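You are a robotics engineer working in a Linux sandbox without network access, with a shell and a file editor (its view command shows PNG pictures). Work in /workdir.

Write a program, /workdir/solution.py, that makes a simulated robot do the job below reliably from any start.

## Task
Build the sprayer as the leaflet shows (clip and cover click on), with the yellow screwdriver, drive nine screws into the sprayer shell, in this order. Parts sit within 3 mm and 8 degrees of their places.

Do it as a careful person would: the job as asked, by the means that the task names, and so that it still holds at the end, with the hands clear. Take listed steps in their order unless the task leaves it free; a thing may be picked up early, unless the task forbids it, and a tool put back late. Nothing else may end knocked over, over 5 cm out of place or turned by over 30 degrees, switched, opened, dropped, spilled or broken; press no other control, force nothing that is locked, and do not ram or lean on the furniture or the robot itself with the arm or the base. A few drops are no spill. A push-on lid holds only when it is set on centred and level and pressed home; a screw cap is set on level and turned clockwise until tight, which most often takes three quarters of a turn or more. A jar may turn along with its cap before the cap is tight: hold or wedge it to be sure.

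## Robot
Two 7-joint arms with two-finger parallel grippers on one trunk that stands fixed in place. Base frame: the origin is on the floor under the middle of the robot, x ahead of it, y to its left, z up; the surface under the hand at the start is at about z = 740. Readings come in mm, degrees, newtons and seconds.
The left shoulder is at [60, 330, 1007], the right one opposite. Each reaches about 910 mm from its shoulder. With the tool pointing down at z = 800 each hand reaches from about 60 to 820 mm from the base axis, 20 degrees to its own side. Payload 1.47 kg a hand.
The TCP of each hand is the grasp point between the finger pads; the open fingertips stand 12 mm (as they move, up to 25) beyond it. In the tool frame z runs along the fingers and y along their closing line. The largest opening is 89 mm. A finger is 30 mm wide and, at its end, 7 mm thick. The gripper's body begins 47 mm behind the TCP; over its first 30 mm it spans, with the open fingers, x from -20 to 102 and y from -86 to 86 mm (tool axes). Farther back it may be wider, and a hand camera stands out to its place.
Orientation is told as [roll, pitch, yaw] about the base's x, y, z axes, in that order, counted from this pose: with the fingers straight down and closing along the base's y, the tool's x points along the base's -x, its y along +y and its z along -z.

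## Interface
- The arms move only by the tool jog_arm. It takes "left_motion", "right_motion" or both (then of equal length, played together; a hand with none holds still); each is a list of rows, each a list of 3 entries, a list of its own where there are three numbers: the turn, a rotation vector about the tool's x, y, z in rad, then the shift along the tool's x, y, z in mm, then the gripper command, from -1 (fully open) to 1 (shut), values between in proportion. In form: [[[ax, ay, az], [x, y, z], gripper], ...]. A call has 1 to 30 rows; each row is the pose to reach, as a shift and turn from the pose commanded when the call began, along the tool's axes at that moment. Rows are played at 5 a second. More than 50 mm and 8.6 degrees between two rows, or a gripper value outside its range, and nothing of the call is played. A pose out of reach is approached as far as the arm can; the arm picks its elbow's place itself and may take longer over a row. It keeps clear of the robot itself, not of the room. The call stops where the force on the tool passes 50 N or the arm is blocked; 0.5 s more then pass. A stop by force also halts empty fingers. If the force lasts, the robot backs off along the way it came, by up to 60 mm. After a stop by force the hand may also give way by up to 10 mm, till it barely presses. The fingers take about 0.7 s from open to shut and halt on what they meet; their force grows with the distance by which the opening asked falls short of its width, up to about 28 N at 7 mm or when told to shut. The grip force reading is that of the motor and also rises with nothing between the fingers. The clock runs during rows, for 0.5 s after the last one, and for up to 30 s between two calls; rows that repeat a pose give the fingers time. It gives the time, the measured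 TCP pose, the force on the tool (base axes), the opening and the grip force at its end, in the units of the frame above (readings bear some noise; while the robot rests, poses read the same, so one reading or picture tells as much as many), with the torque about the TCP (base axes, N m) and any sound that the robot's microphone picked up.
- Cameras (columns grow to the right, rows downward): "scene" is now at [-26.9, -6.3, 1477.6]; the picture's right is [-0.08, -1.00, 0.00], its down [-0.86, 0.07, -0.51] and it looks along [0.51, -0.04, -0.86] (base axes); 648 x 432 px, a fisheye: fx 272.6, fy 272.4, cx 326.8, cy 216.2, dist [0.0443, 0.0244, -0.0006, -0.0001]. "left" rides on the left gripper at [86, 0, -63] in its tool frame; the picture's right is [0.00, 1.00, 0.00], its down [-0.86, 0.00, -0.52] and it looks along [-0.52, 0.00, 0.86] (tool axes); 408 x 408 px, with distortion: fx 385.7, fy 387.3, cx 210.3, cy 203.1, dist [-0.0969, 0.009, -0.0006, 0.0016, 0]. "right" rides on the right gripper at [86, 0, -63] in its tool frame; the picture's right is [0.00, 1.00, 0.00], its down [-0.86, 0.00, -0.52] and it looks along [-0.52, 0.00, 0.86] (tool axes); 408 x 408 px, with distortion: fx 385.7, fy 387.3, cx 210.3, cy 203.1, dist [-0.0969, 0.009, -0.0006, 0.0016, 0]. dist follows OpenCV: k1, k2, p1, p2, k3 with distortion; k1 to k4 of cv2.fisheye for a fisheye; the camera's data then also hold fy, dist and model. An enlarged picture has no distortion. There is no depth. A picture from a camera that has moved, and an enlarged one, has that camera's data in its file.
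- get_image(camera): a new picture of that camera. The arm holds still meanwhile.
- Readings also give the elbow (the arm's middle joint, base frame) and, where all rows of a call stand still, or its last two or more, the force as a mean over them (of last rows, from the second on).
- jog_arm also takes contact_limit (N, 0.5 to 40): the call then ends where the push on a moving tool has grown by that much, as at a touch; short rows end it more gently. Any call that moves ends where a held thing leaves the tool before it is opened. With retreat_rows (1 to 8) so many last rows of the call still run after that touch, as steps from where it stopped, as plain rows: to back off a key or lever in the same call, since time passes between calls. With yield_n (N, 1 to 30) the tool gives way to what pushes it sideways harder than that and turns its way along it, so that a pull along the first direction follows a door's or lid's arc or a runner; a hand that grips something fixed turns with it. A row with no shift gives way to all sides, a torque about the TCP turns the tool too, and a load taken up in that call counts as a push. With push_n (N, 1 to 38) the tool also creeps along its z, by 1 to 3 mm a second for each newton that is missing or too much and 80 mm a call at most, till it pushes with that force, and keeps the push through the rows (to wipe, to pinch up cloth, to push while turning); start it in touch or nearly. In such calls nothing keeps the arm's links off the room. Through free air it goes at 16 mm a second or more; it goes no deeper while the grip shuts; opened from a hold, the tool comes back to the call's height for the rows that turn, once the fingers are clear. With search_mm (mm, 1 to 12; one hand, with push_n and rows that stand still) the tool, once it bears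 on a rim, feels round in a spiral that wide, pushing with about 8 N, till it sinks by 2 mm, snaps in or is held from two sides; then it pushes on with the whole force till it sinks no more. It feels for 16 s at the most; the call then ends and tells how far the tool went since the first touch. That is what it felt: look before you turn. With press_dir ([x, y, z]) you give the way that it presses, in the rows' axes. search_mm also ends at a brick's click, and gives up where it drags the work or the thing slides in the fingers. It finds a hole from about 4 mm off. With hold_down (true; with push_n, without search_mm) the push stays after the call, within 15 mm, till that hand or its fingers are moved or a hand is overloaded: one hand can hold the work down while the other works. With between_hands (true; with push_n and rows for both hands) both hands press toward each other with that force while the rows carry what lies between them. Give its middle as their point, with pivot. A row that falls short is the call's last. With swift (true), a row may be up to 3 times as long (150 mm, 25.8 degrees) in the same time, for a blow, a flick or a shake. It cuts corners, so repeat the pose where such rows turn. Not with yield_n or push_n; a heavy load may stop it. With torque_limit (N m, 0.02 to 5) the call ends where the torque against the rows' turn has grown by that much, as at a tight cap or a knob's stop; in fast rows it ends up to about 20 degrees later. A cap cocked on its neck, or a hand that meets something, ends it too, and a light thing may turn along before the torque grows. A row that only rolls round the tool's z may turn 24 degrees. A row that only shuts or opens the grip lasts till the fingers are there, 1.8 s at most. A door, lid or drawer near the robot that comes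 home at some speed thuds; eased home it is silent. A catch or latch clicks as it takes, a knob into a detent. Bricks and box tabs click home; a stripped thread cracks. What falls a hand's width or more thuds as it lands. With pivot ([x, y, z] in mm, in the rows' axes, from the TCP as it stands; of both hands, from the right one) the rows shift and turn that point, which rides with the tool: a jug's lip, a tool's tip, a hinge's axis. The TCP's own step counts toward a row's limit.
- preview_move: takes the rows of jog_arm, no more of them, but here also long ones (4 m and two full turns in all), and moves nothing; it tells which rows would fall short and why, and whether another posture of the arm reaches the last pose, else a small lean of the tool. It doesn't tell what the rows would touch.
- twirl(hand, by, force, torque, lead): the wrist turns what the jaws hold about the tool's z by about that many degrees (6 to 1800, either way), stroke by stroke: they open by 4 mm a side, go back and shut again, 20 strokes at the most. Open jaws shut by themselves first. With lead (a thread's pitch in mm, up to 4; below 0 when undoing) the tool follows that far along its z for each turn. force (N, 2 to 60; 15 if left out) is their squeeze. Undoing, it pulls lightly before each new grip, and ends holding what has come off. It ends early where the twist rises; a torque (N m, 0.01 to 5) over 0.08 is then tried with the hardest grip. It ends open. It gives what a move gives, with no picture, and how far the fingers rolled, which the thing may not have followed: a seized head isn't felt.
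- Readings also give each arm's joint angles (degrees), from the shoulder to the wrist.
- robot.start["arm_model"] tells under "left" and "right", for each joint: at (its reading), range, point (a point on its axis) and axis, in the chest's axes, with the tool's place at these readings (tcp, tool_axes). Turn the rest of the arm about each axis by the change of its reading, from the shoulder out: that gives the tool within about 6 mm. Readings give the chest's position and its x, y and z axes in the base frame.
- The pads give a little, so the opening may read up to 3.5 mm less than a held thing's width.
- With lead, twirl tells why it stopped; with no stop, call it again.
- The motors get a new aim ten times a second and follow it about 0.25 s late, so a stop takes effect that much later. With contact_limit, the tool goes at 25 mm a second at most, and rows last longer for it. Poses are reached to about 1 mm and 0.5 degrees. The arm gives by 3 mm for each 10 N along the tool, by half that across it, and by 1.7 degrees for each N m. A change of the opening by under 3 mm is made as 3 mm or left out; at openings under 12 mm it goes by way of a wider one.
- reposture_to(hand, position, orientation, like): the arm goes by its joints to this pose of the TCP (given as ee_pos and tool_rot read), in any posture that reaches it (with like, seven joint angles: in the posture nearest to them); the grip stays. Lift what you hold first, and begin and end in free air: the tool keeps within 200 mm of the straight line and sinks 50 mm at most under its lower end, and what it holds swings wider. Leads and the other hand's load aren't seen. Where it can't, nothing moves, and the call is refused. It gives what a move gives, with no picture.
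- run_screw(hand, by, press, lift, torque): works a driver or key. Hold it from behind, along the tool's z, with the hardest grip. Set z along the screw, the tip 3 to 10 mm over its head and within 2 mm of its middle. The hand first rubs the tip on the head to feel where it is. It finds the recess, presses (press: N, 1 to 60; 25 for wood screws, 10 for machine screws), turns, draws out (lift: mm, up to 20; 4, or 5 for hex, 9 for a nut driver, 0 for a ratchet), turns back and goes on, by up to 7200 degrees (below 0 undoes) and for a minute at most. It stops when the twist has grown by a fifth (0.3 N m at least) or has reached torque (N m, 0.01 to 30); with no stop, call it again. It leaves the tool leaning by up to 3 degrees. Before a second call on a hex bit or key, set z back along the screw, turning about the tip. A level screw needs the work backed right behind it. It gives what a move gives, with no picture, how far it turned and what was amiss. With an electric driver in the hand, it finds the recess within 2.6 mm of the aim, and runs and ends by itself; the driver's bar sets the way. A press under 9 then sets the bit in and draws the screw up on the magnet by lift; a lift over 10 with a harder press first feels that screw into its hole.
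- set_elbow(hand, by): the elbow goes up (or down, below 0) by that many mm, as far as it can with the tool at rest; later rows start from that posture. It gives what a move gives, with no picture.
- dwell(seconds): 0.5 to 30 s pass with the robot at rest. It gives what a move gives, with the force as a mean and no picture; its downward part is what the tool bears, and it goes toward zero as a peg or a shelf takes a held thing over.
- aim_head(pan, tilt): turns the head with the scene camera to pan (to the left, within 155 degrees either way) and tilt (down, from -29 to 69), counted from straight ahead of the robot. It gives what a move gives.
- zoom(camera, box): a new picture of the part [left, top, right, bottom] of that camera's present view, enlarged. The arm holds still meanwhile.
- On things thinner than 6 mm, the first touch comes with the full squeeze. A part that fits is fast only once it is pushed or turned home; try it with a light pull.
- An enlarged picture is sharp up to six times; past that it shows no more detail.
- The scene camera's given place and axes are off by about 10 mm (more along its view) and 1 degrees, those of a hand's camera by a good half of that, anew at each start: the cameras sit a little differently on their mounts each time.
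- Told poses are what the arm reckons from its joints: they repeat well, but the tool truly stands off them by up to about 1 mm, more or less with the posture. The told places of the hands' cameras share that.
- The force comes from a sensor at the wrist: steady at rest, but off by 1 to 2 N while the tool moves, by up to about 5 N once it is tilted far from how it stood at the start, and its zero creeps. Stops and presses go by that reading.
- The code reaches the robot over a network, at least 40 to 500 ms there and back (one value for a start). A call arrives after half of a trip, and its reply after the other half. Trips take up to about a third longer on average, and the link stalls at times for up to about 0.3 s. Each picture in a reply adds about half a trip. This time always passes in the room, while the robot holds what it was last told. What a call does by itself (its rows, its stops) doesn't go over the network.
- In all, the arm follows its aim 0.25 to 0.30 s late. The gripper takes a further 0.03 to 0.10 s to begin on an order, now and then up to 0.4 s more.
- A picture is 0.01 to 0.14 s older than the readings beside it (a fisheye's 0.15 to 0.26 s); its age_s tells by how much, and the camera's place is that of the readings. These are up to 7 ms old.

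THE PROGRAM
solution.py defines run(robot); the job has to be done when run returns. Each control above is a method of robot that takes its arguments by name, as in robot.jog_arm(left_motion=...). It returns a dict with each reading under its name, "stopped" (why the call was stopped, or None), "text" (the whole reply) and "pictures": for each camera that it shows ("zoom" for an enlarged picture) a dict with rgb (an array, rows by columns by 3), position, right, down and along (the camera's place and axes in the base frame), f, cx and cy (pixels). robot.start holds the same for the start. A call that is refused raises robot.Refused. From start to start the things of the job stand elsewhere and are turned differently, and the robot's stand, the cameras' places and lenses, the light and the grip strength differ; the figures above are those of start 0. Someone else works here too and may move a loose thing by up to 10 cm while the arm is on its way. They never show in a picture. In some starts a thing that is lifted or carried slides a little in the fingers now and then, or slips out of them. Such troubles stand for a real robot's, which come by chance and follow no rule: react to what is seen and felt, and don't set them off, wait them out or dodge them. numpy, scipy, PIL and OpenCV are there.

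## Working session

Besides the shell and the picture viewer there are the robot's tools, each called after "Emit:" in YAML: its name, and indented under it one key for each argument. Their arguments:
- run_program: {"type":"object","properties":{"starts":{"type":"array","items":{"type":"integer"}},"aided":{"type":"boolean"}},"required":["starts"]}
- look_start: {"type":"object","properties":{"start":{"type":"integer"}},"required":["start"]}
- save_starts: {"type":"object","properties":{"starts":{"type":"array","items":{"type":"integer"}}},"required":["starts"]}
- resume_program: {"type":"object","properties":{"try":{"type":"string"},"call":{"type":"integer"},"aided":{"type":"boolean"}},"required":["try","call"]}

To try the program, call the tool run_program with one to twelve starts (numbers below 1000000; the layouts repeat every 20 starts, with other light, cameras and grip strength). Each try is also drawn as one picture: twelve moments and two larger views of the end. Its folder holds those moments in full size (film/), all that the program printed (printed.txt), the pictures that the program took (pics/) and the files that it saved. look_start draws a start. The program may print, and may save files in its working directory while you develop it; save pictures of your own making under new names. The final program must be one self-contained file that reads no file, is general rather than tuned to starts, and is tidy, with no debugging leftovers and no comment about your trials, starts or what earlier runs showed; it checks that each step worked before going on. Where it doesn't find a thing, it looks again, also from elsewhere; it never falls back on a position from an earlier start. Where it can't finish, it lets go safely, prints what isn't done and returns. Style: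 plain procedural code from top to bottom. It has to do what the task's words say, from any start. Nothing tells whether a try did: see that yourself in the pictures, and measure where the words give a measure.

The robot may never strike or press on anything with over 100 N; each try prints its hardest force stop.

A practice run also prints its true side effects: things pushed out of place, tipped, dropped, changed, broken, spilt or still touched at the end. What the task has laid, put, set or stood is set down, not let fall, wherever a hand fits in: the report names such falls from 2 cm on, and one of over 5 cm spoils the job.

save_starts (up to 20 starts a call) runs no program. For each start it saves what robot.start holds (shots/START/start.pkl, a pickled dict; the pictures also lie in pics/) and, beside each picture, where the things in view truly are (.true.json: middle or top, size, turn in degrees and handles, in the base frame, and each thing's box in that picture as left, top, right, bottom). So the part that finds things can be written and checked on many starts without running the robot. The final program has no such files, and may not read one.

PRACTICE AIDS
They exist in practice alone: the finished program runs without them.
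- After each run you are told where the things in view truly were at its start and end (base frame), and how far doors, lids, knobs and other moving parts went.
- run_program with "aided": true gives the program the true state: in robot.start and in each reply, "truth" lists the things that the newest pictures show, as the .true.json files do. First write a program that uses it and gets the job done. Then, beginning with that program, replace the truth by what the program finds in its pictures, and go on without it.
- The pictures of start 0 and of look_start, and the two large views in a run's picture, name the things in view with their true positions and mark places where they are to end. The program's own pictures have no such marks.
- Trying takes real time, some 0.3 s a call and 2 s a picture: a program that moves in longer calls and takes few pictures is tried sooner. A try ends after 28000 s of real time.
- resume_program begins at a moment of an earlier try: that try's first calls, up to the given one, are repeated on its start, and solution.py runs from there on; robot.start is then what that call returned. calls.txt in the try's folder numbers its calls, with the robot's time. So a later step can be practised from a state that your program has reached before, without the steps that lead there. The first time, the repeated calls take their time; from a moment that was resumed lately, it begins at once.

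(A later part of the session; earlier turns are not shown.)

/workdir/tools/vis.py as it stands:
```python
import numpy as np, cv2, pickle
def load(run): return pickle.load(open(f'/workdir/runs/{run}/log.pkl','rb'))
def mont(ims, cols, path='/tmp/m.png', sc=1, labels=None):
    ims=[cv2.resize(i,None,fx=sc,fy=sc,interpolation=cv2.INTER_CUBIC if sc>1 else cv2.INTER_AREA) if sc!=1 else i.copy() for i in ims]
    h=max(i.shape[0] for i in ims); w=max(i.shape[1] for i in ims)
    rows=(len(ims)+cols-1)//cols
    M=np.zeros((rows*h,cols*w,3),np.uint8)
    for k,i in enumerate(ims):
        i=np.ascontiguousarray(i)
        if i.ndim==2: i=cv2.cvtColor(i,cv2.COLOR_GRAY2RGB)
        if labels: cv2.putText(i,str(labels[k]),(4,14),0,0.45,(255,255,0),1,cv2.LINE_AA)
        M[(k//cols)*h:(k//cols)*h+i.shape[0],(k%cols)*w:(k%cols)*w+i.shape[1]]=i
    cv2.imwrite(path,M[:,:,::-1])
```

```bash
cd /workdir && cat src/50_bench.py src/60_plan.py; cat tools/lib.py tools/ed.py
```

```text
# ---------------------------------------------------------------- what stands on the bench

MAP_CORNER, MAP_CELL = np.array([150.0, -800.0]), 2.0


def fill(grid, cells, value):
    cv2.fillConvexPoly(grid, cv2.convexHull(np.round(cells[:, ::-1] * 8).astype(np.int32)), float(value), cv2.LINE_8, 3)


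def map_cells():
    return np.stack(np.meshgrid(*map(np.arange, state["tall"].shape), indexing="ij"), -1) * MAP_CELL + MAP_CORNER


def map_bench(views):
    """Marks the bare bench, and takes whatever else is large and not yet known for something tall."""
    shape, cells = state["tall"].shape, map_cells()
    points = np.dstack([cells, np.full(shape, TABLE)])
    bare = np.zeros(shape, np.float32)
    for view in views:
        pixels = project(view, points).astype(np.float32)
        like = likeness(cv2.GaussianBlur(view["rgb"], (0, 0), 1.5), "table")
        bare = np.maximum(bare, cv2.remap(like, pixels[..., 0], pixels[..., 1], cv2.INTER_LINEAR))
    bare = cv2.morphologyEx((bare > 0.5).astype(np.uint8), cv2.MORPH_OPEN, np.ones((3, 3)))
    known = np.zeros(shape, np.uint8)
    for name, pose in state["things"].items():
        for piece in SHAPES[name]:
            shadow = on_level(views[0], project(views[0], apply(pose, piece["corners"])), TABLE)
            fill(known, (shadow[:, :2] - MAP_CORNER) / MAP_CELL, 1)
    known = cv2.dilate(known, np.ones((7, 7)))
    other = cv2.morphologyEx(1 - (bare | known), cv2.MORPH_OPEN, np.ones((25, 25)))
    other[np.cumsum(cv2.erode(bare, np.ones((9, 9))) * (cells[..., 0] > state["things"]["nest"][0, 3] - 100), 0) == 0] = 0
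    inward = cv2.distanceTransform(other, cv2.DIST_L2, 3) * MAP_CELL
    state["tall"] = (TABLE + other * np.minimum(70 + 3 * inward, 280)).astype(np.float32)
    sides = [state["things"][name][1, 3] for name in {"nest", "board"} & set(state["things"])]
    band = (cells[..., 1] > min(sides) - 250) & (cells[..., 1] < max(sides) + 150)
    patches = cv2.connectedComponents(bare * band, connectivity=4)[1]
    beside = patches[(cv2.dilate(known, np.ones((5, 5))) > 0) & (patches > 0)]
    state["bare"] = patches == np.bincount(beside).argmax()


def heights(centre, reach, cell, without=()):
    """A map about a point of how high things stand: the grid, its corner and its cell."""
    count, corner = int(2 * reach / cell), centre[:2] - reach
    grid = np.full((count, count), TABLE, np.float32)
    tops = [apply(pose, piece["corners"]) for name, pose in state["things"].items() if name not in without
            for piece in SHAPES[name]]
    for corners in sorted(tops, key=lambda corners: corners[:, 2].max()):
        fill(grid, (corners[:, :2] - corner) / cell, corners[:, 2].max())
    into = np.column_stack([np.eye(2) * MAP_CELL / cell, ((MAP_CORNER - corner) / cell)[::-1]])
    return np.maximum(grid, cv2.warpAffine(state["tall"], into, (count, count), borderValue=TABLE)), corner, cell


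def widened(chart, by):
    size = 2 * int(round(by / chart[2])) + 1
    return cv2.dilate(chart[0], cv2.getStructuringElement(cv2.MORPH_ELLIPSE, (size, size))), *chart[1:]


def height_at(chart, points):
    grid, corner, cell = chart
    index = np.clip((points[..., :2] - corner) / cell + 0.5, 0, len(grid) - 1).astype(int)
    return grid[index[..., 0], index[..., 1]]


def clearance(chart, poses, points):
    """For each pose, how far above the map the lowest of the points that ride with it stays."""
    out = []
    for first in range(0, len(poses), 500):
        some = poses[first:first + 500].astype(np.float32)
        placed = points.astype(np.float32) @ some[:, :3, :3].transpose(0, 2, 1) + some[:, None, :3, 3]
        out.append((placed[..., 2] - height_at(chart, placed)).min(1))
    return np.concatenate(out + [[]])


def skin(xs, ys, zs, step):
    """Points on the faces of a box."""
    grid = np.stack(np.meshgrid(*(np.linspace(a, b, int(np.ceil(abs(b - a) / step)) + 1) for a, b in (xs, ys, zs))), -1)
    inner = np.zeros(grid.shape[:3], bool)
    inner[1:-1, 1:-1, 1:-1] = True
    return grid[~inner]


def finger_points(width, opening):
    """Points about the room that the fingers sweep between two openings, counted from the middle of their tips."""
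    rim = [(x, 0) for x in np.linspace(0, 11.5, 6)] + [(13.3, -0.5), (14.5, -1.7)] + [(15, -z) for z in np.arange(3.5, 36, 2.6)]
    step = [(x, -11) for x in (0, 2.7, 5.4, 8)] + [(8, -z) for z in np.arange(14, 36, 3)]
    outer = opening / 2 + 7
    half = [(x, y, z) for x, z in rim for y in np.linspace(width / 2 + 1, outer, 6)]
    half += [(x, outer + y, z) for x, z in step for y in (2.2, 4.4, 6.5)]
    return np.vstack([np.array(half) * [a, b, 1] for a in (-1, 1) for b in (-1, 1)])


def body_points(opening):
    """Points on the gripper behind its fingers, on its camera and on the wrist, in the tool's frame."""
    knuckle, link = opening / 2 + 18, min(opening / 2 + 50, 86)
    return np.vstack([skin(*box, 11) for box in (
        ((-15, 15), (-knuckle, knuckle), (-16, -36)), ((-8, 8), (-link, link), (-36, -50)), ((-22, 34), (-54, 54), (-44, -82)),
        ((-58, 39), (-54, 54), (-82, -185)), ((76, 113), (-14, 14), (-65, -100)), ((-58, 58), (-58, 58), (-185, -300)))])


def headroom(poses, points, without=()):
    """For each pose, how far the points that ride with it stay above everything, with room to spare."""
    poses = np.array(poses).reshape(-1, 4, 4)
    low, high = poses[:, :2, 3].min(0), poses[:, :2, 3].max(0)
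    return clearance(widened(heights((low + high) / 2, (high - low).max() / 2 + 330, 3, without), 7), poses, points)


def room_for(hand, poses):
    """The headroom of a hand as it is now, with its fingers and its load."""
    opening = float(reading(hand, "gripper_width"))
    points = [body_points(opening), finger_points(opening, opening)[::9] + [0, 0, 25]]
    if state[hand]["load"]:
        corners = corners_of(SHAPES[state[hand]["load"]["name"]])
        points.append(apply(inverse(state[hand]["load"]["hold"]), skin(*zip(corners.min(0), corners.max(0)), 10)))
    return headroom(poses, np.vstack(points))


def neighbours(name, pose):
    """The pieces of other things that may hide a thing at a pose, as bodies for casting rays."""
    bodies = []
    for other, place in state["things"].items():
        middle, reach = apply(inverse(place), pose[:3, 3]), span(name) / 2 + 20
        pieces = [piece for piece in SHAPES[other] if other != name and (
            np.abs(np.clip(middle, piece["corners"].min(0), piece["corners"].max(0)) - middle)[:2] < reach).all()]
        bodies += [(pieces, place)] if pieces else []
    return bodies


def support_level(point):
    """The height of what a thing at this point would lie on."""
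    levels = [TABLE]
    for name in {"board", "nest"} & set(state["things"]):
        pose, corners = state["things"][name], SHAPES[name][0]["corners"]
        local = apply(inverse(pose), point)[:2]
        if (local > corners.min(0)[:2]).all() and (local < corners.max(0)[:2]).all():
            levels.append(apply(pose, corners)[:, 2].max())
    return max(levels)


def unrolled(name, pose):
    """The same pose of a round thing, turned about its own axis so that its z is up as far as can be."""
    if name not in ROLL_AXES or abs(pose[2, :3] @ ROLL_AXES[name]) > 0.9:
        return pose
    axis = ROLL_AXES[name]
    up = pose[2, :3] - axis * (pose[2, :3] @ axis)
    return pose @ turn(axis, np.degrees(np.arctan2(np.cross(Z, up) @ axis, up[2])))


def best_fit(name, views, point, reach, lies, level=None):
    """The pose of a thing near a point that suits the views best, with its merit (2 at the very best)."""
    level = support_level(point) if level is None else level
    sharp = views[0]["camera"] != "scene"
    freedom = np.array([8, 8, 15, 6, 6, 4] if sharp else [3, 3, 15, 6, 6, 1.5]) * 1.0
    tries = []
    for lie in lies:
        poses = [resting(name, turn(Z, yaw) @ lie, point, level) for yaw in range(0, 360, 18)]
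        found = search(name, views[0], point, reach, poses, neighbours(name, poses[0]) if name not in ("driver", "cover") else ())
        tries += [found[0]] + [pair for pair in found if gap(pair[1], found[0][1])[1] > 50][:1]
    best = (-9, None)
    for _, pose in sorted(tries, key=lambda pair: -pair[0])[:8 if sharp else 3]:
        others = neighbours(name, pose)
        pose, share = refine(SHAPES[name], pose, views, freedom, others, tuple(np.array([4, 3, 2, 1.4, 1, 0.7]) * (1 if sharp else 1.3)))
        best = max(best, (share + judge(name, pose, views, others), unrolled(name, pose)), key=lambda pair: pair[0])
    return best


def cover_places(views):
    """Where the pattern of the cover's wells shows in the pictures from the head."""
    height = TABLE + 13.5 + WELLS[:, 2].mean()
    points = [on_level(view, pixel, height) for view in views
              for pixel in find_wells(view, on_level(view, np.array(view["rgb"].shape[1::-1]) / 2, height))]
    score, pose, _ = match_pattern(np.reshape(points, (-1, 3)), WELLS, 5.0)
    say("found cover", score)
    return [raised(pose, TABLE + 13.5)] if score > 4.2 else []


def places_of(name, views, near=None, level=None):
    """Yields poses at which a thing seems to lie in the pictures from the head, the likely ones first."""
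    if name == "cover":
        yield from cover_places(views)
        return
    chart = heights(np.array([600, 0]), 800, 3, [thing for thing in state["things"] if thing not in FIXTURES or thing == name])
    spots = [(point, view) for point, view in colour_spots(name, views) if height_at(chart, point) < TABLE + 25][:30]
    if near is not None:
        spots.sort(key=lambda spot: np.linalg.norm(spot[0] - near) > 130)
    doubtful = []
    for point, view in spots[:16]:
        merit, pose = best_fit(name, [view], point, 0.4 * span(name), LIES[name][:1] if level else LIES[name], level)
        if height_at(widened(chart, 5), pose[:3, 3]) < TABLE + 22:
            say("found", name, merit, pose[:3, 3])
            if merit > (1.25 if name == "holder" else 1.45):
                yield pose
            elif merit > 0.8:
                doubtful.append((merit, pose))
    yield from [pose for _, pose in sorted(doubtful, key=lambda pair: -pair[0])[:3]]


def place_board(board, views):
    """Fits the parts board, with the parts that are still on it, to the pictures from the head."""
    kit = SHAPES["board"][:1] + [solid(piece["colour"], piece["corners"] + CRADLES[name])
                                 for name in state["cradled"] for piece in SHAPES[name]]
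    board = shift(board[0, 3], board[1, 3], TABLE + 6) @ turn(Z, heading(board[:3, 0]))
    board, _ = refine(kit, board, views, [0.01, 0.01, 5, 9, 9, 0.01], reaches=(10, 7, 4, 3, 2, 1.4))
    state["things"].update({name: board @ shift(CRADLES[name]) for name in state["cradled"]}, board=board)


def note_place(name, views, level=None):
    near = state["things"].pop(name)[:3, 3] if name in state["things"] else None
    pose = next(places_of(name, views, near, level), None)
    if pose is not None:
        state["things"][name] = pose


def take_stock():
    """Finds everything that the job still needs, and maps the rest of the bench."""
    views = survey()
    for name in ("cover", "driver", "holder"):
        if name not in state["done"]:
            note_place(name, views)
    if "cell" in state["cradled"]:
        note_place("cell", views, TABLE + 8)
        if "cell" in state["things"]:
            place_board(state["things"]["cell"] @ inverse(shift(CRADLES["cell"])), views)
    map_bench(views)
    for name in ("clip", "switch", "head"):
        if name not in state["done"]:
            note_place(name, views)


# ---------------------------------------------------------------- choosing a grasp

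def contact_map(pieces, axis, width):
    """Points of a thing's middle plane where both pads would touch it, and where something stands out between them."""
    size = np.abs(corners_of(pieces)).max() + 2
    line = np.arange(-size, size, 0.7)
    first, second = np.eye(3)[axis == 0]
    points = (line[:, None, None] * first + line[None, :, None] * second).reshape(-1, 3)
    half = np.array([1e4 * (1 - cast([(pieces, np.eye(4))], side * 1e4 * axis, points - side * 1e4 * axis)[0]) for side in (-1, 1)])
    return points[(np.abs(half - width / 2) < 0.01 * width + 0.02).all(0)], points[(half > width / 2 + 1.2).any(0)], 0.7 ** 2


def grasps_of(name):
    """For each closing axis the frames of the fingertips, in the thing's axes, that hold it, and the cost of each."""
    if name in state["grasps"]:
        return state["grasps"][name]
    families, (pieces, middle) = [], HANDLES.get(name, (SHAPES[name], np.zeros(3)))
    sideways, depths = (a.ravel() for a in np.meshgrid(np.arange(-12, 13, 3.0), np.arange(-14, 24, 1.0)))
    for axis, width in GRIPS[name]:
        touch, bulge, area = contact_map(pieces, axis, width)
        frames, costs, ways = [], [], []
        for angle in range(0, 360, 5):
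            along = apply(turn(axis, angle), np.roll(axis, 1))
            frame = np.eye(4)
            frame[:3, :3] = np.array([np.cross(axis, along), axis, along]).T
            (x, z), (bulge_x, bulge_z) = ((p @ frame[:3, 0] - sideways[:, None], p @ along - depths[:, None]) for p in (touch, bulge))
            covered = (np.abs(x) < 14.5) & (z < -1.5) & (z > -38) & (np.abs(x) + z < 11.5)
            held = covered.sum(1) * area
            worth = held / (held + 0.4 * min(len(touch) * area, 150))
            lever = np.abs((covered * x).sum(1) / np.maximum(covered.sum(1), 1) + sideways)
            good = (worth > 0.2) & ~((np.abs(bulge_x) < 15.5) & (bulge_z < 0.7)).any(1)
            for half in (0, 180):
                some = np.tile(frame @ turn(Z, half), (good.sum(), 1, 1))
                some[:, :3, 3] = middle + sideways[good, None] * frame[:3, 0] + depths[good, None] * along
                frames.append(some)
                costs.append((4 * (1 - worth) + lever / 15 + np.abs(sideways) / 25)[good])
                ways.append(np.full(good.sum(), 2 * angle + half // 180))
        families.append({"width": width, "frames": np.vstack(frames), "costs": np.hstack(costs), "ways": np.hstack(ways)})
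    state["grasps"][name] = families
    return families


def opened(width, play):
    return max(width + 2 * play, 13)


def finger_costs(name, pose, family, seating):
    """The cost of each grasp of a thing at a pose for want of room, and by how much it must be let go too high."""
    tips = pose @ family["frames"]
    lean = np.degrees(np.arccos(np.clip(-tips[:, 2, 2], -1, 1)))
    usable = (lean < 66) & (np.abs(tips[:, 2, 1]) < 0.35)
    chart = heights(pose[:3, 3], 75, 0.5, [name])
    points = finger_points(family["width"], opened(family["width"], 2.5 if seating else 3.5))
    tight, roomy = np.full((2, len(tips)), -99.0)
    tight[usable] = clearance(widened(chart, 1), tips[usable], points) - 0.6
    allowance = 3 if seating and name in ROLL_AXES else 0
    usable &= tight >= -allowance
    roomy[usable] = clearance(widened(chart, 2), tips[usable], points) - 1.6
    drop = np.clip(-tight, 0, allowance)
    return np.where(usable, (lean / 60) ** 2 + lean / 150 + 0.3 * drop + 0.5 * ramp(roomy, 0, -2), np.inf), drop


def shortlist(family, costs):
    """The cheapest grasp for each way of pointing the hand."""
    order = np.argsort(costs)[:np.isfinite(costs).sum()]
    return order[np.unique(family["ways"][order], return_index=True)[1]]


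def reach_costs(hand, poses):
    """The cost of poses for an arm, which must also get a little way above them."""
    if not len(poses):
        return np.zeros(0)
    ease = postures(hand, np.vstack([poses, raised(poses, 70)]))[1].reshape(2, -1).min(0)
    return np.where(ease > 0, (1 - ease) ** 2, np.inf)


def fouls(name, hold, opening):
    """Whether a part of a big thing would be in the way of the hand that takes it."""
    points = apply(hold, np.vstack([body_points(opening), finger_points(opening, opening)[::3] + [0, 0, 25]]))
    return any(((points @ piece["planes"][:, :3].T + piece["planes"][:, 3]).max(1) < 3).any() for piece in SHAPES[name])


def holds_for(name, stations, memory):
    """The grasps that leave the fingers room at each (pose, seating) station of a thing, with their costs."""
    options = []
    for index, family in enumerate(grasps_of(name)):
        costs = family["costs"]
        for pose, seating in stations:
            key = (pose.tobytes(), seating, index)
            if key not in memory:
                memory[key] = finger_costs(name, pose, family, seating)
            costs, drop = costs + memory[key][0], memory[key][1]
        for k in shortlist(family, costs):
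            hold = family["frames"][k] @ shift(0, 0, -tip_reach(family["width"]))
            if not (name in HANDLES and fouls(name, hold, opened(family["width"], 5))):
                options.append({"cost": costs[k], "hold": hold, "width": family["width"], "drop": drop[k], "goal": pose})
    return options


def room_costs(name, poses):
    """The cost of poses at which the gripper's body comes close to something other than the thing that it takes."""
    room = headroom(poses, body_points(max(width for _, width in GRIPS[name]) + 10), [name])
    return np.where(room > -1.5, ramp(room, 3, 0), np.inf)


def cheapest(name, options, start, goal=None):
    """The best of the options that an arm can reach at both ends, with that arm; None where there is none."""
    best = None
    if options:
        holds = np.array([option["hold"] for option in options])
        goals = np.array([option["goal"] if goal is None else goal for option in options])
        basis = [option["cost"] for option in options] + room_costs(name, start @ holds) + room_costs(name, goals @ holds)
        for hand in HANDS:
            costs = basis.copy()
            for poses in (start @ holds, goals @ holds):
                near = np.isfinite(costs)
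                costs[near] += reach_costs(hand, poses[near])
            k = costs.argmin()
            if costs[k] < (np.inf if best is None else best["cost"]):
                best = dict(options[k], cost=costs[k], hand=hand, goal=goals[k])
    return best


def free_spots(name, count):
    """Places on the bare bench with much room about them that both arms reach well."""
    cells = map_cells()
    clear = (state["bare"] > 0) & (height_at(heights(np.array([600, 0]), 800, MAP_CELL, [name]), cells) == TABLE)
    room = cv2.distanceTransform(clear.astype(np.uint8), cv2.DIST_L2, 5) * MAP_CELL
    far = np.max([np.linalg.norm(cells - state["arm_model"][hand]["point"][0][:2], axis=-1) for hand in HANDS], axis=0)
    merit = np.where(room > span(name) / 2 + 12, np.minimum(room, 50) - 0.25 * np.maximum(far - 600, 0) - 0.01 * far, -np.inf)
    spots = []
    while len(spots) < count and np.isfinite(merit.max()):
        spots.append(cells[np.unravel_index(merit.argmax(), merit.shape)])
        merit[np.linalg.norm(cells - spots[-1], axis=-1) < 120] = -np.inf
    return spots


def seats_of(name):
    seat = state["things"]["shell"] @ shift(SEATS[name])
    return [seat, seat @ turn(Z, 180)] if name in REVERSIBLE and name not in state["cradled"] else [seat]


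def into_seat(name, start, memory):
    return [option for seat in seats_of(name) for option in holds_for(name, [(start, False), (seat, True)], memory)]


def relay(name, start, memory):
    """The best carry to a stop on the bench from which a thing gets into its seat, or at least lies better."""
    best = None
    for spot in free_spots(name, 4):
        for lie in LIES[name][1:] if name in ("green", "lamp") else LIES[name]:
            stops = [resting(name, turn(Z, yaw) @ lie, spot, TABLE) for yaw in range(0, 360, 30)]
            there, onward = holds_for(name, [(start, False), (stops[0], True)], memory), into_seat(name, stops[0], memory)
            for stop in stops:
                first = cheapest(name, there, start, stop) if max(gap(start, stop)) > 25 else None
                if first is not None:
                    second = cheapest(name, onward, stop)
                    cost = first["cost"] + (second["cost"] if second else 20 - 3 * lie[2, 2] + 9 * (lie[2, :3] @ start[2, :3] > 0.9))
                    if best is None or cost < best["cost"]:
                        best = dict(first, cost=cost)
        if best is not None and best["cost"] < 12:
            break
    return best


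def plan(name):
    """The next carry of a part: into its seat, or where that can't be done well, to a stop on the bench."""
    start, memory = state["things"][name], {}
    direct = cheapest(name, into_seat(name, start, memory), start)
    if direct is None or direct["cost"] > 6 and name not in state["cradled"]:
        detour = relay(name, start, memory)
        if detour is not None and (direct is None or detour["cost"] < direct["cost"] + 2):
            return dict(detour, final=False)
    if direct is None:
        raise Trouble(f"there is no way to grasp the {name}")
    return dict(direct, final=True)


def over_well(well, yaw, above):
    """The pose of the driver upright with its nose so far above the mouth of a well."""
    return shift(apply(state["things"]["cover"], WELLS[well]) + [0, 0, NOSE + above]) @ turn(Z, yaw) @ turn(Y, 90)


def driver_hold(along, lean, depth):
    """A hold on the driver's side, leaning towards the nose, with the hand's camera towards the rear end."""
    return shift(along, 0, 0) @ turn(Y, 180 - lean) @ shift(0, 0, depth - tip_reach(34))


def upright_cost(hand, hold):
    """The cost for an arm of getting the driver upright into all wells, and the best yaw for that."""
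    yaws = range(0, 360, 10)
    poses = np.array([over_well(well, yaw, above) @ hold for yaw in yaws for well, above in ((0, -8), (3, -8), (7, -8), (8, -8), (4, 30))])
    ease = postures(hand, poses)[1]
    costs = np.where((ease > 0.1) & (headroom(poses, body_points(34), ["driver"]) > 5), 3 * (1 - ease) ** 2, np.inf)
    costs = costs.reshape(len(yaws), -1).max(1)
    return costs.min(), yaws[costs.argmin()]


def driver_grasps(start):
    """The side grasps that have room on the driver as it lies, with their costs. It is round, so the hand may roll about it."""
    grid = np.array(np.meshgrid(np.arange(-56, 21, 6.0), np.arange(-10, 26, 5.0), [6, 9, 13], [0, -10, 10, -20, 20])).reshape(4, -1).T
    holds = np.array([driver_hold(*row[:3]) for row in grid])
    grasps = np.array([start @ turn(X, roll) for roll in grid[:, 3]]) @ holds
    chart = widened(heights(start[:3, 3], 130, 0.5, ["driver"]), 1.5)
    free = clearance(chart, grasps @ shift(0, 0, tip_reach(34)), finger_points(34, 41)) > 1
    costs = np.abs(grid - [-20, 20, 13, 0]) @ [0.03, 0.01, 0.08, 0.03] + room_costs("driver", grasps)
    return [{"cost": costs[k], "hold": holds[k], "lean": grid[k, 1], "start": start @ turn(X, grid[k, 3]), "width": 34, "drop": 0}
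            for k in np.nonzero(free & np.isfinite(costs))[0]]


def plan_driver(start):
    """A grasp of the driver with which one arm gets it upright into every well; None where there is none."""
    options, best = driver_grasps(start), None
    for hand in HANDS:
        upright = {lean: upright_cost(hand, driver_hold(-20, lean, 10))[0] for lean in {option["lean"] for option in options}}
        costs = reach_costs(hand, np.array([option["start"] @ option["hold"] for option in options]))
        costs += [option["cost"] + upright[option["lean"]] for option in options]
        for k in np.argsort(costs)[:min(np.isfinite(costs).sum(), 5)]:
            cost, yaw = upright_cost(hand, options[k]["hold"])
            cost += costs[k] - upright[options[k]["lean"]]
            if cost < (np.inf if best is None else best["cost"]):
                best = dict(options[k], cost=cost, hand=hand, yaw=yaw, final=False)
    return best
import sys,glob,pickle
sys.path.insert(0,'/workdir/tools')
from vis import *
for _f in sorted(glob.glob('/workdir/src/[0-9]*.py')): exec(compile(open(_f).read(),_f,'exec'))
np.set_printoptions(precision=2,suppress=True,linewidth=170)
def ortho(view, frame, u0, u1, v0, v1, w, ppm=12, grid=5):
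    """top-down resample in a frame at height w; u to the right, v up"""
    us=u0+(np.arange(int((u1-u0)*ppm))+.5)/ppm; vs=v1-(np.arange(int((v1-v0)*ppm))+.5)/ppm
    U,V=np.meshgrid(us,vs); px=project(view,apply(frame,np.stack([U,V,np.full_like(U,w)],-1))).astype(np.float32)
    im=cv2.remap(view['rgb'],px[...,0],px[...,1],cv2.INTER_CUBIC)
    if grid:
        for u in np.arange(np.ceil(u0),u1):
            x=int((u-u0)*ppm); big=u%grid==0
            cv2.line(im,(x,0),(x,10 if big else 4),(255,255,0),1)
            if u%(2*grid)==0: cv2.putText(im,'%d'%u,(x-10,24),0,0.4,(255,255,0),1,cv2.LINE_AA)
        for v in np.arange(np.ceil(v0),v1):
            y=int((v1-v)*ppm); big=v%grid==0
            cv2.line(im,(0,y),(10 if big else 4,y),(255,255,0),1)
            if v%(2*grid)==0: cv2.putText(im,'%d'%v,(12,y+4),0,0.4,(255,255,0),1,cv2.LINE_AA)
    return im
def stretch(im,lo=1,hi=99.5):
    a,b=np.percentile(im,[lo,hi]); return np.clip((im.astype(float)-a)/(b-a)*255,0,255).astype(np.uint8)
def overlay(view,pieces,pose,k=2,others=(),img=None):
    im=cv2.resize(view['rgb'],None,fx=k,fy=k,interpolation=cv2.INTER_CUBIC) if img is None else img
    p,a,c=outline(pieces,pose,view,list(others)+fingers_in(view))
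    for q in project(view,p): cv2.circle(im,tuple(int(round(x*16)) for x in (q+.5)*k-.5),14,(255,0,255),-1,cv2.LINE_AA,4)
    return im
def around(view,im,point,field,k=2,size=300):
    q=(project(view,point)+.5)*k; h=field*scale_at(view,point)*k/2
    M=np.array([[size/(2*h),0,size/2-q[0]*size/(2*h)],[0,size/(2*h),size/2-q[1]*size/(2*h)]])
    return cv2.warpAffine(im,M,(size,size),flags=cv2.INTER_LINEAR)
def ypr(p): return Rotation.from_matrix(p[:3,:3]).as_euler('ZYX',degrees=True)
NAMES={'motor':'pump motor','head':'pump head','clip':'orange motor clip','filter':'line filter','green':'green circuit board','jet':'brass jet','lamp':'blue lamp board','black':'black contact','red':'red contact','cell':'sprayer cell','switch':'teal micro switch','driver':'yellow screwdriver','cover':'sprayer cover'}
import json
def pic(f,camera='right'):
    j=json.load(open(f[:-4]+'.json')); t=told_pose(j)
    return dict(camera=camera,rgb=cv2.imread(f)[:,:,::-1].copy(),told=t,pose=t,f=j['f'],middle=np.array([j['cx'],j['cy']]),hands={})
def say(*a): print(*[np.round(x, 2).tolist() if isinstance(x, (np.ndarray, float)) else x for x in a])
def keep(v,t): return v
def ypr_(p): return ypr(p)
def sub(p,a,b,n=1):
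    s=open(p).read(); assert a in s,(p,a); open(p,'w').write(s.replace(a,b) if n==0 else s.replace(a,b,n))
def cut(p,a,b,new):
    s=open(p).read(); i=s.index(a); j=s.index(b,i) if b else len(s); open(p,'w').write(s[:i]+new+s[j:])
```

Emit:
run_program:
  starts: [0,2,3,4,5,6]

```text
start 0: the program crashed; ended at 883 s after 551 calls; force stops 0; side effects: none; picture: runs/021_start0/film.png
truly, at the start (base frame, mm): pump motor middle [628.0, 226.0, 760.0], turned -107.0 degrees; pump head middle [517.0, 357.0, 753.0], turned 29.0 degrees; green circuit board middle [612.0, 91.0, 763.0], turned -96.0 degrees; line filter middle [562.0, 233.0, 758.0], turned -107.0 degrees; brass jet middle [554.0, 162.0, 755.0], turned 85.0 degrees; blue lamp board middle [547.0, 94.0, 761.0], turned -96.0 degrees; red contact middle [509.0, 192.0, 762.0], turned -96.0 degrees; black contact middle [459.0, 197.0, 762.0], turned -96.0 degrees; sprayer cell middle [489.0, 250.0, 757.0], turned -96.0 degrees; teal micro switch middle [400.0, -25.0, 750.0], turned 58.0 degrees; orange motor clip middle [373.0, 224.0, 746.0], turned 131.0 degrees; sprayer cover middle [447.0, -427.0, 753.0], turned -128.0 degrees; yellow screwdriver middle [699.0, -346.0, 757.0], turned -75.0 degrees; sprayer shell middle [553.0, -100.0, 771.0], turned -90.0 degrees; grey parts board middle [544.0, 166.0, 749.0], turned -96.0 degrees; leaflet middle [819.0, 9.0, 873.0], turned -79.0 degrees
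truly, at the end (base frame, mm): pump motor middle [612.0, -23.0, 778.0], turned -77.0 degrees; pump head middle [612.0, -59.0, 778.0], turned -90.0 degrees; green circuit board middle [610.0, -98.0, 777.0], turned -90.0 degrees; line filter middle [613.0, -139.0, 778.0], turned -77.0 degrees; brass jet middle [613.0, -184.0, 778.0], turned -18.0 degrees; blue lamp board middle [612.0, -190.0, 781.0], turned -90.0 degrees; red contact middle [558.0, -25.0, 777.0], turned -90.0 degrees; black contact middle [487.0, -25.0, 777.0], turned -90.0 degrees; sprayer cell middle [523.0, -25.0, 780.0], turned -90.0 degrees; orange motor clip middle [613.0, -23.0, 784.0], turned -90.0 degrees; sprayer cover middle [553.0, -100.0, 791.0], turned -90.0 degrees; yellow screwdriver middle [700.0, -345.0, 798.0], turned -75.0 degrees; sprayer shell middle [553.0, -100.0, 771.0], turned -90.0 degrees; screw stock box middle [828.0, -620.0, 760.0], turned -85.0 degrees; screw stock box middle [908.0, -610.0, 760.0], turned -92.0 degrees; screw stock box middle [843.0, -695.0, 760.0], turned -94.0 degrees
Traceback (most recent call last):
  File "solution.py", line 1932, in run
    persist(drive_screws)
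    ~~~~~~~^^^^^^^^^^^^^^
  File "solution.py", line 1791, in persist
    if step(*arguments):
       ~~~~^^^^^^^^^^^^
  File "solution.py", line 1894, in drive_screws
    place("driver", dict(carry, goal=state["home"]))
    ~~~~~^^^^^^^^^^^^^^^^^^^^^^^^^^^^^^^^^^^^^^^^^^^
  File "solution.py", line 1696, in place
    measure_hold(hand)
    ~~~~~~~~~~~~^^^^^^
  File "solution.py", line 1634, in measure_hold
    cover, count = fit_wells(state["things"]["cover"], views, np.array([0.01, 0.01, 0.01, 1, 1, 1]))
                   ~~~~~~~~~^^^^^^^^^^^^^^^^^^^^^^^^^^^^^^^^^^^^^^^^^^^^^^^^^^^^^^^^^^^^^^^^^^^^^^^^
  File "solution.py", line 870, in fit_wells
    spots += [(view, well, find_wells(view, well_point)) for well, well_point in zip(WELLS[facing], apply(pose, WELLS[facing]))]
                           ~~~~~~~~~~^^^^^^^^^^^^^^^^^^
  File "solution.py", line 856, in find_wells
    ground = cv2.morphologyEx(image, cv2.MORPH_CLOSE, cv2.getStructuringElement(cv2.MORPH_ELLIPSE, (2 * int(5 * scale) + 1,) * 2))
                                                      ~~~~~~~~~~~~~~~~~~~~~~~~~^^^^^^^^^^^^^^^^^^^^^^^^^^^^^^^^^^^^^^^^^^^^^^^^^^
cv2.error: OpenCV(4.12.0) /io/opencv/modules/imgproc/src/filterengine.hpp:367: error: (-215:Assertion failed) anchor.inside(Rect(0, 0, ksize.width, ksize.height)) in function 'normalizeAnchor'

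start 2: the program ran to its end; ended at 487 s after 200 calls; force stops 0; side effects: none; picture: runs/021_start2/film.png
truly, at the start (base frame, mm): pump motor middle [619.0, 350.0, 760.0], turned -111.0 degrees; pump head middle [478.0, 285.0, 759.0], turned -44.0 degrees; green circuit board middle [579.0, 220.0, 763.0], turned -106.0 degrees; line filter middle [555.0, 369.0, 758.0], turned -111.0 degrees; brass jet middle [535.0, 301.0, 755.0], turned 74.0 degrees; blue lamp board middle [516.0, 234.0, 761.0], turned -106.0 degrees; red contact middle [496.0, 338.0, 762.0], turned -106.0 degrees; black contact middle [448.0, 352.0, 762.0], turned -106.0 degrees; sprayer cell middle [487.0, 399.0, 757.0], turned -106.0 degrees; teal micro switch middle [303.0, 1.0, 750.0], turned 156.0 degrees; orange motor clip middle [686.0, 46.0, 746.0], turned -121.0 degrees; sprayer cover middle [462.0, -274.0, 753.0], turned -131.0 degrees; yellow screwdriver middle [727.0, -186.0, 757.0], turned 41.0 degrees; sprayer shell middle [503.0, 0.0, 771.0], turned -90.0 degrees; grey parts board middle [526.0, 307.0, 749.0], turned -106.0 degrees; leaflet middle [822.0, 164.0, 873.0], turned -89.0 degrees
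truly, at the end (base frame, mm): pump motor middle [563.0, 77.0, 778.0], turned -180.0 degrees; pump head middle [563.0, 41.0, 778.0], turned -90.0 degrees; green circuit board middle [579.0, 220.0, 763.0], turned -106.0 degrees; line filter middle [555.0, 369.0, 758.0], turned -71.0 degrees; brass jet middle [535.0, 301.0, 755.0], turned 73.0 degrees; blue lamp board middle [516.0, 234.0, 761.0], turned -106.0 degrees; red contact middle [496.0, 338.0, 762.0], turned -106.0 degrees; black contact middle [448.0, 352.0, 762.0], turned -106.0 degrees; sprayer cell middle [487.0, 399.0, 757.0], turned -106.0 degrees; orange motor clip middle [686.0, 46.0, 746.0], turned -121.0 degrees; sprayer cover middle [462.0, -274.0, 753.0], turned -131.0 degrees; yellow screwdriver middle [727.0, -186.0, 757.0], turned 41.0 degrees; sprayer shell middle [503.0, 0.0, 771.0], turned -90.0 degrees; grey parts board middle [526.0, 307.0, 749.0], turned -106.0 degrees

start 3: the program ran to its end; ended at 836 s after 544 calls; force stops 0; side effects: none; picture: runs/021_start3/film.png
truly, at the start (base frame, mm): pump motor middle [640.0, 192.0, 760.0], turned -104.0 degrees; pump head middle [695.0, 105.0, 756.0], turned -31.0 degrees; green circuit board middle [641.0, 56.0, 763.0], turned -89.0 degrees; line filter middle [573.0, 191.0, 758.0], turned -104.0 degrees; brass jet middle [574.0, 120.0, 755.0], turned 92.0 degrees; blue lamp board middle [576.0, 51.0, 761.0], turned -89.0 degrees; red contact middle [526.0, 144.0, 762.0], turned -89.0 degrees; black contact middle [476.0, 143.0, 762.0], turned -89.0 degrees; sprayer cell middle [499.0, 199.0, 757.0], turned -89.0 degrees; teal micro switch middle [394.0, -132.0, 750.0], turned -39.0 degrees; orange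 motor clip middle [388.0, -248.0, 746.0], turned 128.0 degrees; sprayer cover middle [546.0, -547.0, 753.0], turned -126.0 degrees; yellow screwdriver middle [472.0, -351.0, 763.0], turned -49.0 degrees; sprayer shell middle [553.0, -200.0, 771.0], turned -90.0 degrees; grey parts board middle [564.0, 122.0, 749.0], turned -89.0 degrees
truly, at the end (base frame, mm): pump motor middle [613.0, -124.0, 778.0], turned -83.0 degrees; pump head middle [612.0, -159.0, 778.0], turned -90.0 degrees; green circuit board middle [610.0, -198.0, 777.0], turned -90.0 degrees; line filter middle [613.0, -239.0, 778.0], turned -83.0 degrees; brass jet middle [613.0, -283.0, 778.0], turned -70.0 degrees; blue lamp board middle [613.0, -290.0, 781.0], turned -90.0 degrees; red contact middle [558.0, -125.0, 777.0], turned -90.0 degrees; black contact middle [487.0, -124.0, 777.0], turned -90.0 degrees; sprayer cell middle [523.0, -125.0, 780.0], turned -90.0 degrees; sprayer cover middle [553.0, -200.0, 791.0], turned -90.0 degrees; yellow screwdriver middle [472.0, -351.0, 763.0], turned -49.0 degrees; sprayer shell middle [553.0, -200.0, 771.0], turned -90.0 degrees

start 4: the program ran to its end; ended at 1022 s after 724 calls; force stops 0; side effects: stick driver on the floor; picture: runs/021_start4/film.png
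truly, at the start (base frame, mm): pump motor middle [595.0, 175.0, 760.0], turned -102.0 degrees; pump head middle [402.0, 109.0, 759.0], turned 88.0 degrees; green circuit board middle [559.0, 43.0, 763.0], turned -105.0 degrees; line filter middle [530.0, 191.0, 758.0], turned -102.0 degrees; brass jet middle [512.0, 123.0, 755.0], turned 75.0 degrees; blue lamp board middle [495.0, 56.0, 761.0], turned -105.0 degrees; red contact middle [472.0, 159.0, 762.0], turned -105.0 degrees; black contact middle [424.0, 172.0, 762.0], turned -105.0 degrees; sprayer cell middle [461.0, 220.0, 757.0], turned -105.0 degrees; orange motor clip middle [360.0, -56.0, 746.0], turned -6.0 degrees; sprayer cover middle [461.0, -555.0, 753.0], turned -119.0 degrees; yellow screwdriver middle [369.0, -208.0, 763.0], turned -99.0 degrees; sprayer shell middle [503.0, -200.0, 771.0], turned -90.0 degrees; grey parts board middle [503.0, 128.0, 749.0], turned -105.0 degrees
truly, at the end (base frame, mm): pump motor middle [564.0, -123.0, 778.0], turned -67.0 degrees; pump head middle [563.0, -159.0, 778.0], turned -90.0 degrees; green circuit board middle [562.0, -198.0, 777.0], turned -90.0 degrees; line filter middle [564.0, -239.0, 778.0], turned -67.0 degrees; brass jet middle [563.0, -283.0, 778.0], turned 9.0 degrees; blue lamp board middle [563.0, -290.0, 781.0], turned -90.0 degrees; red contact middle [509.0, -125.0, 777.0], turned -89.0 degrees; black contact middle [438.0, -124.0, 777.0], turned -90.0 degrees; sprayer cell middle [473.0, -124.0, 780.0], turned -90.0 degrees; orange motor clip middle [564.0, -123.0, 784.0], turned -90.0 degrees; sprayer cover middle [504.0, -199.0, 791.0], turned -90.0 degrees; sprayer shell middle [504.0, -199.0, 771.0], turned -90.0 degrees

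start 5: the program crashed; ended at 1157 s after 629 calls; force stops 0; side effects: none; picture: runs/021_start5/film.png
truly, at the start (base frame, mm): pump motor middle [560.0, 246.0, 760.0], turned -102.0 degrees; pump head middle [345.0, -142.0, 753.0], turned -61.0 degrees; green circuit board middle [556.0, 110.0, 763.0], turned -91.0 degrees; line filter middle [493.0, 247.0, 758.0], turned -102.0 degrees; brass jet middle [492.0, 176.0, 755.0], turned 90.0 degrees; blue lamp board middle [491.0, 107.0, 761.0], turned -91.0 degrees; red contact middle [445.0, 202.0, 762.0], turned -91.0 degrees; black contact middle [395.0, 203.0, 762.0], turned -91.0 degrees; sprayer cell middle [420.0, 259.0, 757.0], turned -91.0 degrees; teal micro switch middle [520.0, 346.0, 750.0], turned 57.0 degrees; orange motor clip middle [724.0, 124.0, 746.0], turned 31.0 degrees; sprayer cover middle [467.0, -398.0, 753.0], turned 61.0 degrees; yellow screwdriver middle [715.0, -334.0, 757.0], turned -26.0 degrees; sprayer shell middle [503.0, -100.0, 771.0], turned -90.0 degrees; grey parts board middle [482.0, 180.0, 749.0], turned -91.0 degrees; leaflet middle [862.0, 34.0, 873.0], turned -89.0 degrees
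truly, at the end (base frame, mm): pump motor middle [563.0, -23.0, 778.0], turned -70.0 degrees; green circuit board middle [560.0, -97.0, 777.0], turned -90.0 degrees; line filter middle [562.0, -138.0, 778.0], turned -70.0 degrees; brass jet middle [563.0, -183.0, 778.0], turned 8.0 degrees; blue lamp board middle [563.0, -190.0, 781.0], turned -90.0 degrees; red contact middle [508.0, -25.0, 777.0], turned -90.0 degrees; black contact middle [437.0, -25.0, 777.0], turned -90.0 degrees; sprayer cell middle [472.0, -24.0, 780.0], turned -90.0 degrees; teal micro switch middle [524.0, -63.0, 780.0], turned -90.0 degrees; orange motor clip middle [563.0, -23.0, 784.0], turned -90.0 degrees; sprayer cover middle [503.0, -99.0, 791.0], turned -90.0 degrees; yellow screwdriver middle [717.0, -331.0, 795.0], turned -26.0 degrees; sprayer shell middle [503.0, -100.0, 771.0], turned -90.0 degrees; screw stock box middle [778.0, -620.0, 760.0], turned -85.0 degrees; screw stock box middle [858.0, -610.0, 760.0], turned -92.0 degrees; screw stock box middle [933.0, -610.0, 760.0], turned -87.0 degrees
Traceback (most recent call last):
  File "solution.py", line 1932, in run
    persist(drive_screws)
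    ~~~~~~~^^^^^^^^^^^^^^
  File "solution.py", line 1791, in persist
    if step(*arguments):
       ~~~~^^^^^^^^^^^^
  File "solution.py", line 1894, in drive_screws
    place("driver", dict(carry, goal=state["home"]))
    ~~~~~^^^^^^^^^^^^^^^^^^^^^^^^^^^^^^^^^^^^^^^^^^^
  File "solution.py", line 1696, in place
    measure_hold(hand)
    ~~~~~~~~~~~~^^^^^^
  File "solution.py", line 1634, in measure_hold
    cover, count = fit_wells(state["things"]["cover"], views, np.array([0.01, 0.01, 0.01, 1, 1, 1]))
                   ~~~~~~~~~^^^^^^^^^^^^^^^^^^^^^^^^^^^^^^^^^^^^^^^^^^^^^^^^^^^^^^^^^^^^^^^^^^^^^^^^
  File "solution.py", line 870, in fit_wells
    spots += [(view, well, find_wells(view, well_point)) for well, well_point in zip(WELLS[facing], apply(pose, WELLS[facing]))]
                           ~~~~~~~~~~^^^^^^^^^^^^^^^^^^
  File "solution.py", line 856, in find_wells
    ground = cv2.morphologyEx(image, cv2.MORPH_CLOSE, cv2.getStructuringElement(cv2.MORPH_ELLIPSE, (2 * int(5 * scale) + 1,) * 2))
                                                      ~~~~~~~~~~~~~~~~~~~~~~~~~^^^^^^^^^^^^^^^^^^^^^^^^^^^^^^^^^^^^^^^^^^^^^^^^^^
cv2.error: OpenCV(4.12.0) /io/opencv/modules/imgproc/src/filterengine.hpp:367: error: (-215:Assertion failed) anchor.inside(Rect(0, 0, ksize.width, ksize.height)) in function 'normalizeAnchor'

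start 6: the program crashed; ended at 888 s after 502 calls; force stops 0; side effects: spr cover is still touched; picture: runs/021_start6/film.png
truly, at the start (base frame, mm): pump motor middle [589.0, 219.0, 760.0], turned -89.0 degrees; pump head middle [559.0, 36.0, 759.0], turned -75.0 degrees; green circuit board middle [621.0, 87.0, 763.0], turned -75.0 degrees; line filter middle [524.0, 202.0, 758.0], turned -89.0 degrees; brass jet middle [542.0, 134.0, 755.0], turned 105.0 degrees; blue lamp board middle [559.0, 67.0, 761.0], turned -75.0 degrees; red contact middle [489.0, 146.0, 762.0], turned -75.0 degrees; black contact middle [441.0, 133.0, 762.0], turned -75.0 degrees; sprayer cell middle [450.0, 193.0, 757.0], turned -75.0 degrees; teal micro switch middle [709.0, 0.0, 750.0], turned -128.0 degrees; orange motor clip middle [699.0, -85.0, 746.0], turned -26.0 degrees; sprayer cover middle [485.0, -540.0, 753.0], turned -81.0 degrees; yellow screwdriver middle [725.0, -263.0, 757.0], turned 49.0 degrees; sprayer shell middle [553.0, -150.0, 771.0], turned -90.0 degrees; grey parts board middle [531.0, 134.0, 749.0], turned -75.0 degrees
truly, at the end (base frame, mm): pump motor middle [613.0, -73.0, 778.0], turned -62.0 degrees; pump head middle [613.0, -109.0, 778.0], turned -90.0 degrees; green circuit board middle [611.0, -148.0, 777.0], turned -90.0 degrees; line filter middle [613.0, -188.0, 778.0], turned -64.0 degrees; brass jet middle [613.0, -233.0, 778.0], turned 24.0 degrees; blue lamp board middle [614.0, -240.0, 781.0], turned -90.0 degrees; red contact middle [559.0, -74.0, 777.0], turned -90.0 degrees; black contact middle [487.0, -75.0, 777.0], turned -90.0 degrees; sprayer cell middle [523.0, -75.0, 780.0], turned -89.0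 degrees; teal micro switch middle [575.0, -112.0, 780.0], turned 90.0 degrees; orange motor clip middle [613.0, -73.0, 784.0], turned -90.0 degrees; sprayer cover middle [553.0, -149.0, 845.0], turned -90.0 degrees; yellow screwdriver middle [725.0, -263.0, 757.0], turned 49.0 degrees; sprayer shell middle [554.0, -150.0, 771.0], turned -90.0 degrees; grey parts board middle [531.0, 134.0, 749.0], turned -75.0 degrees; leaflet middle [886.0, -31.0, 873.0], turned -92.0 degrees
Traceback (most recent call last):
  File "solution.py", line 1791, in persist
    if step(*arguments):
       ~~~~^^^^^^^^^^^^
  File "solution.py", line 1809, in fit_part
    place(name, carry)
    ~~~~~^^^^^^^^^^^^^
  File "solution.py", line 1707, in place
    raise Trouble(f"the {name} does not go down into its place")
<run_path>.Trouble: the cover does not go down into its place

During handling of the above exception, another exception occurred:

Traceback (most recent call last):
  File "solution.py", line 1928, in run
    persist(fit_part, name)
    ~~~~~~~^^^^^^^^^^^^^^^^
  File "solution.py", line 1796, in persist
    recover()
    ~~~~~~~^^
  File "solution.py", line 1735, in recover
    set_aside(hand)
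    ~~~~~~~~~^^^^^^
  File "solution.py", line 1715, in set_aside
    poses = np.array(stops) @ hold
            ~~~~~~~~~~~~~~~~^~~~~~
ValueError: matmul: Input operand 1 has a mismatch in its core dimension 0, with gufunc signature (n?,k),(k,m?)->(n?,m?) (size 4 is different from 0)
```

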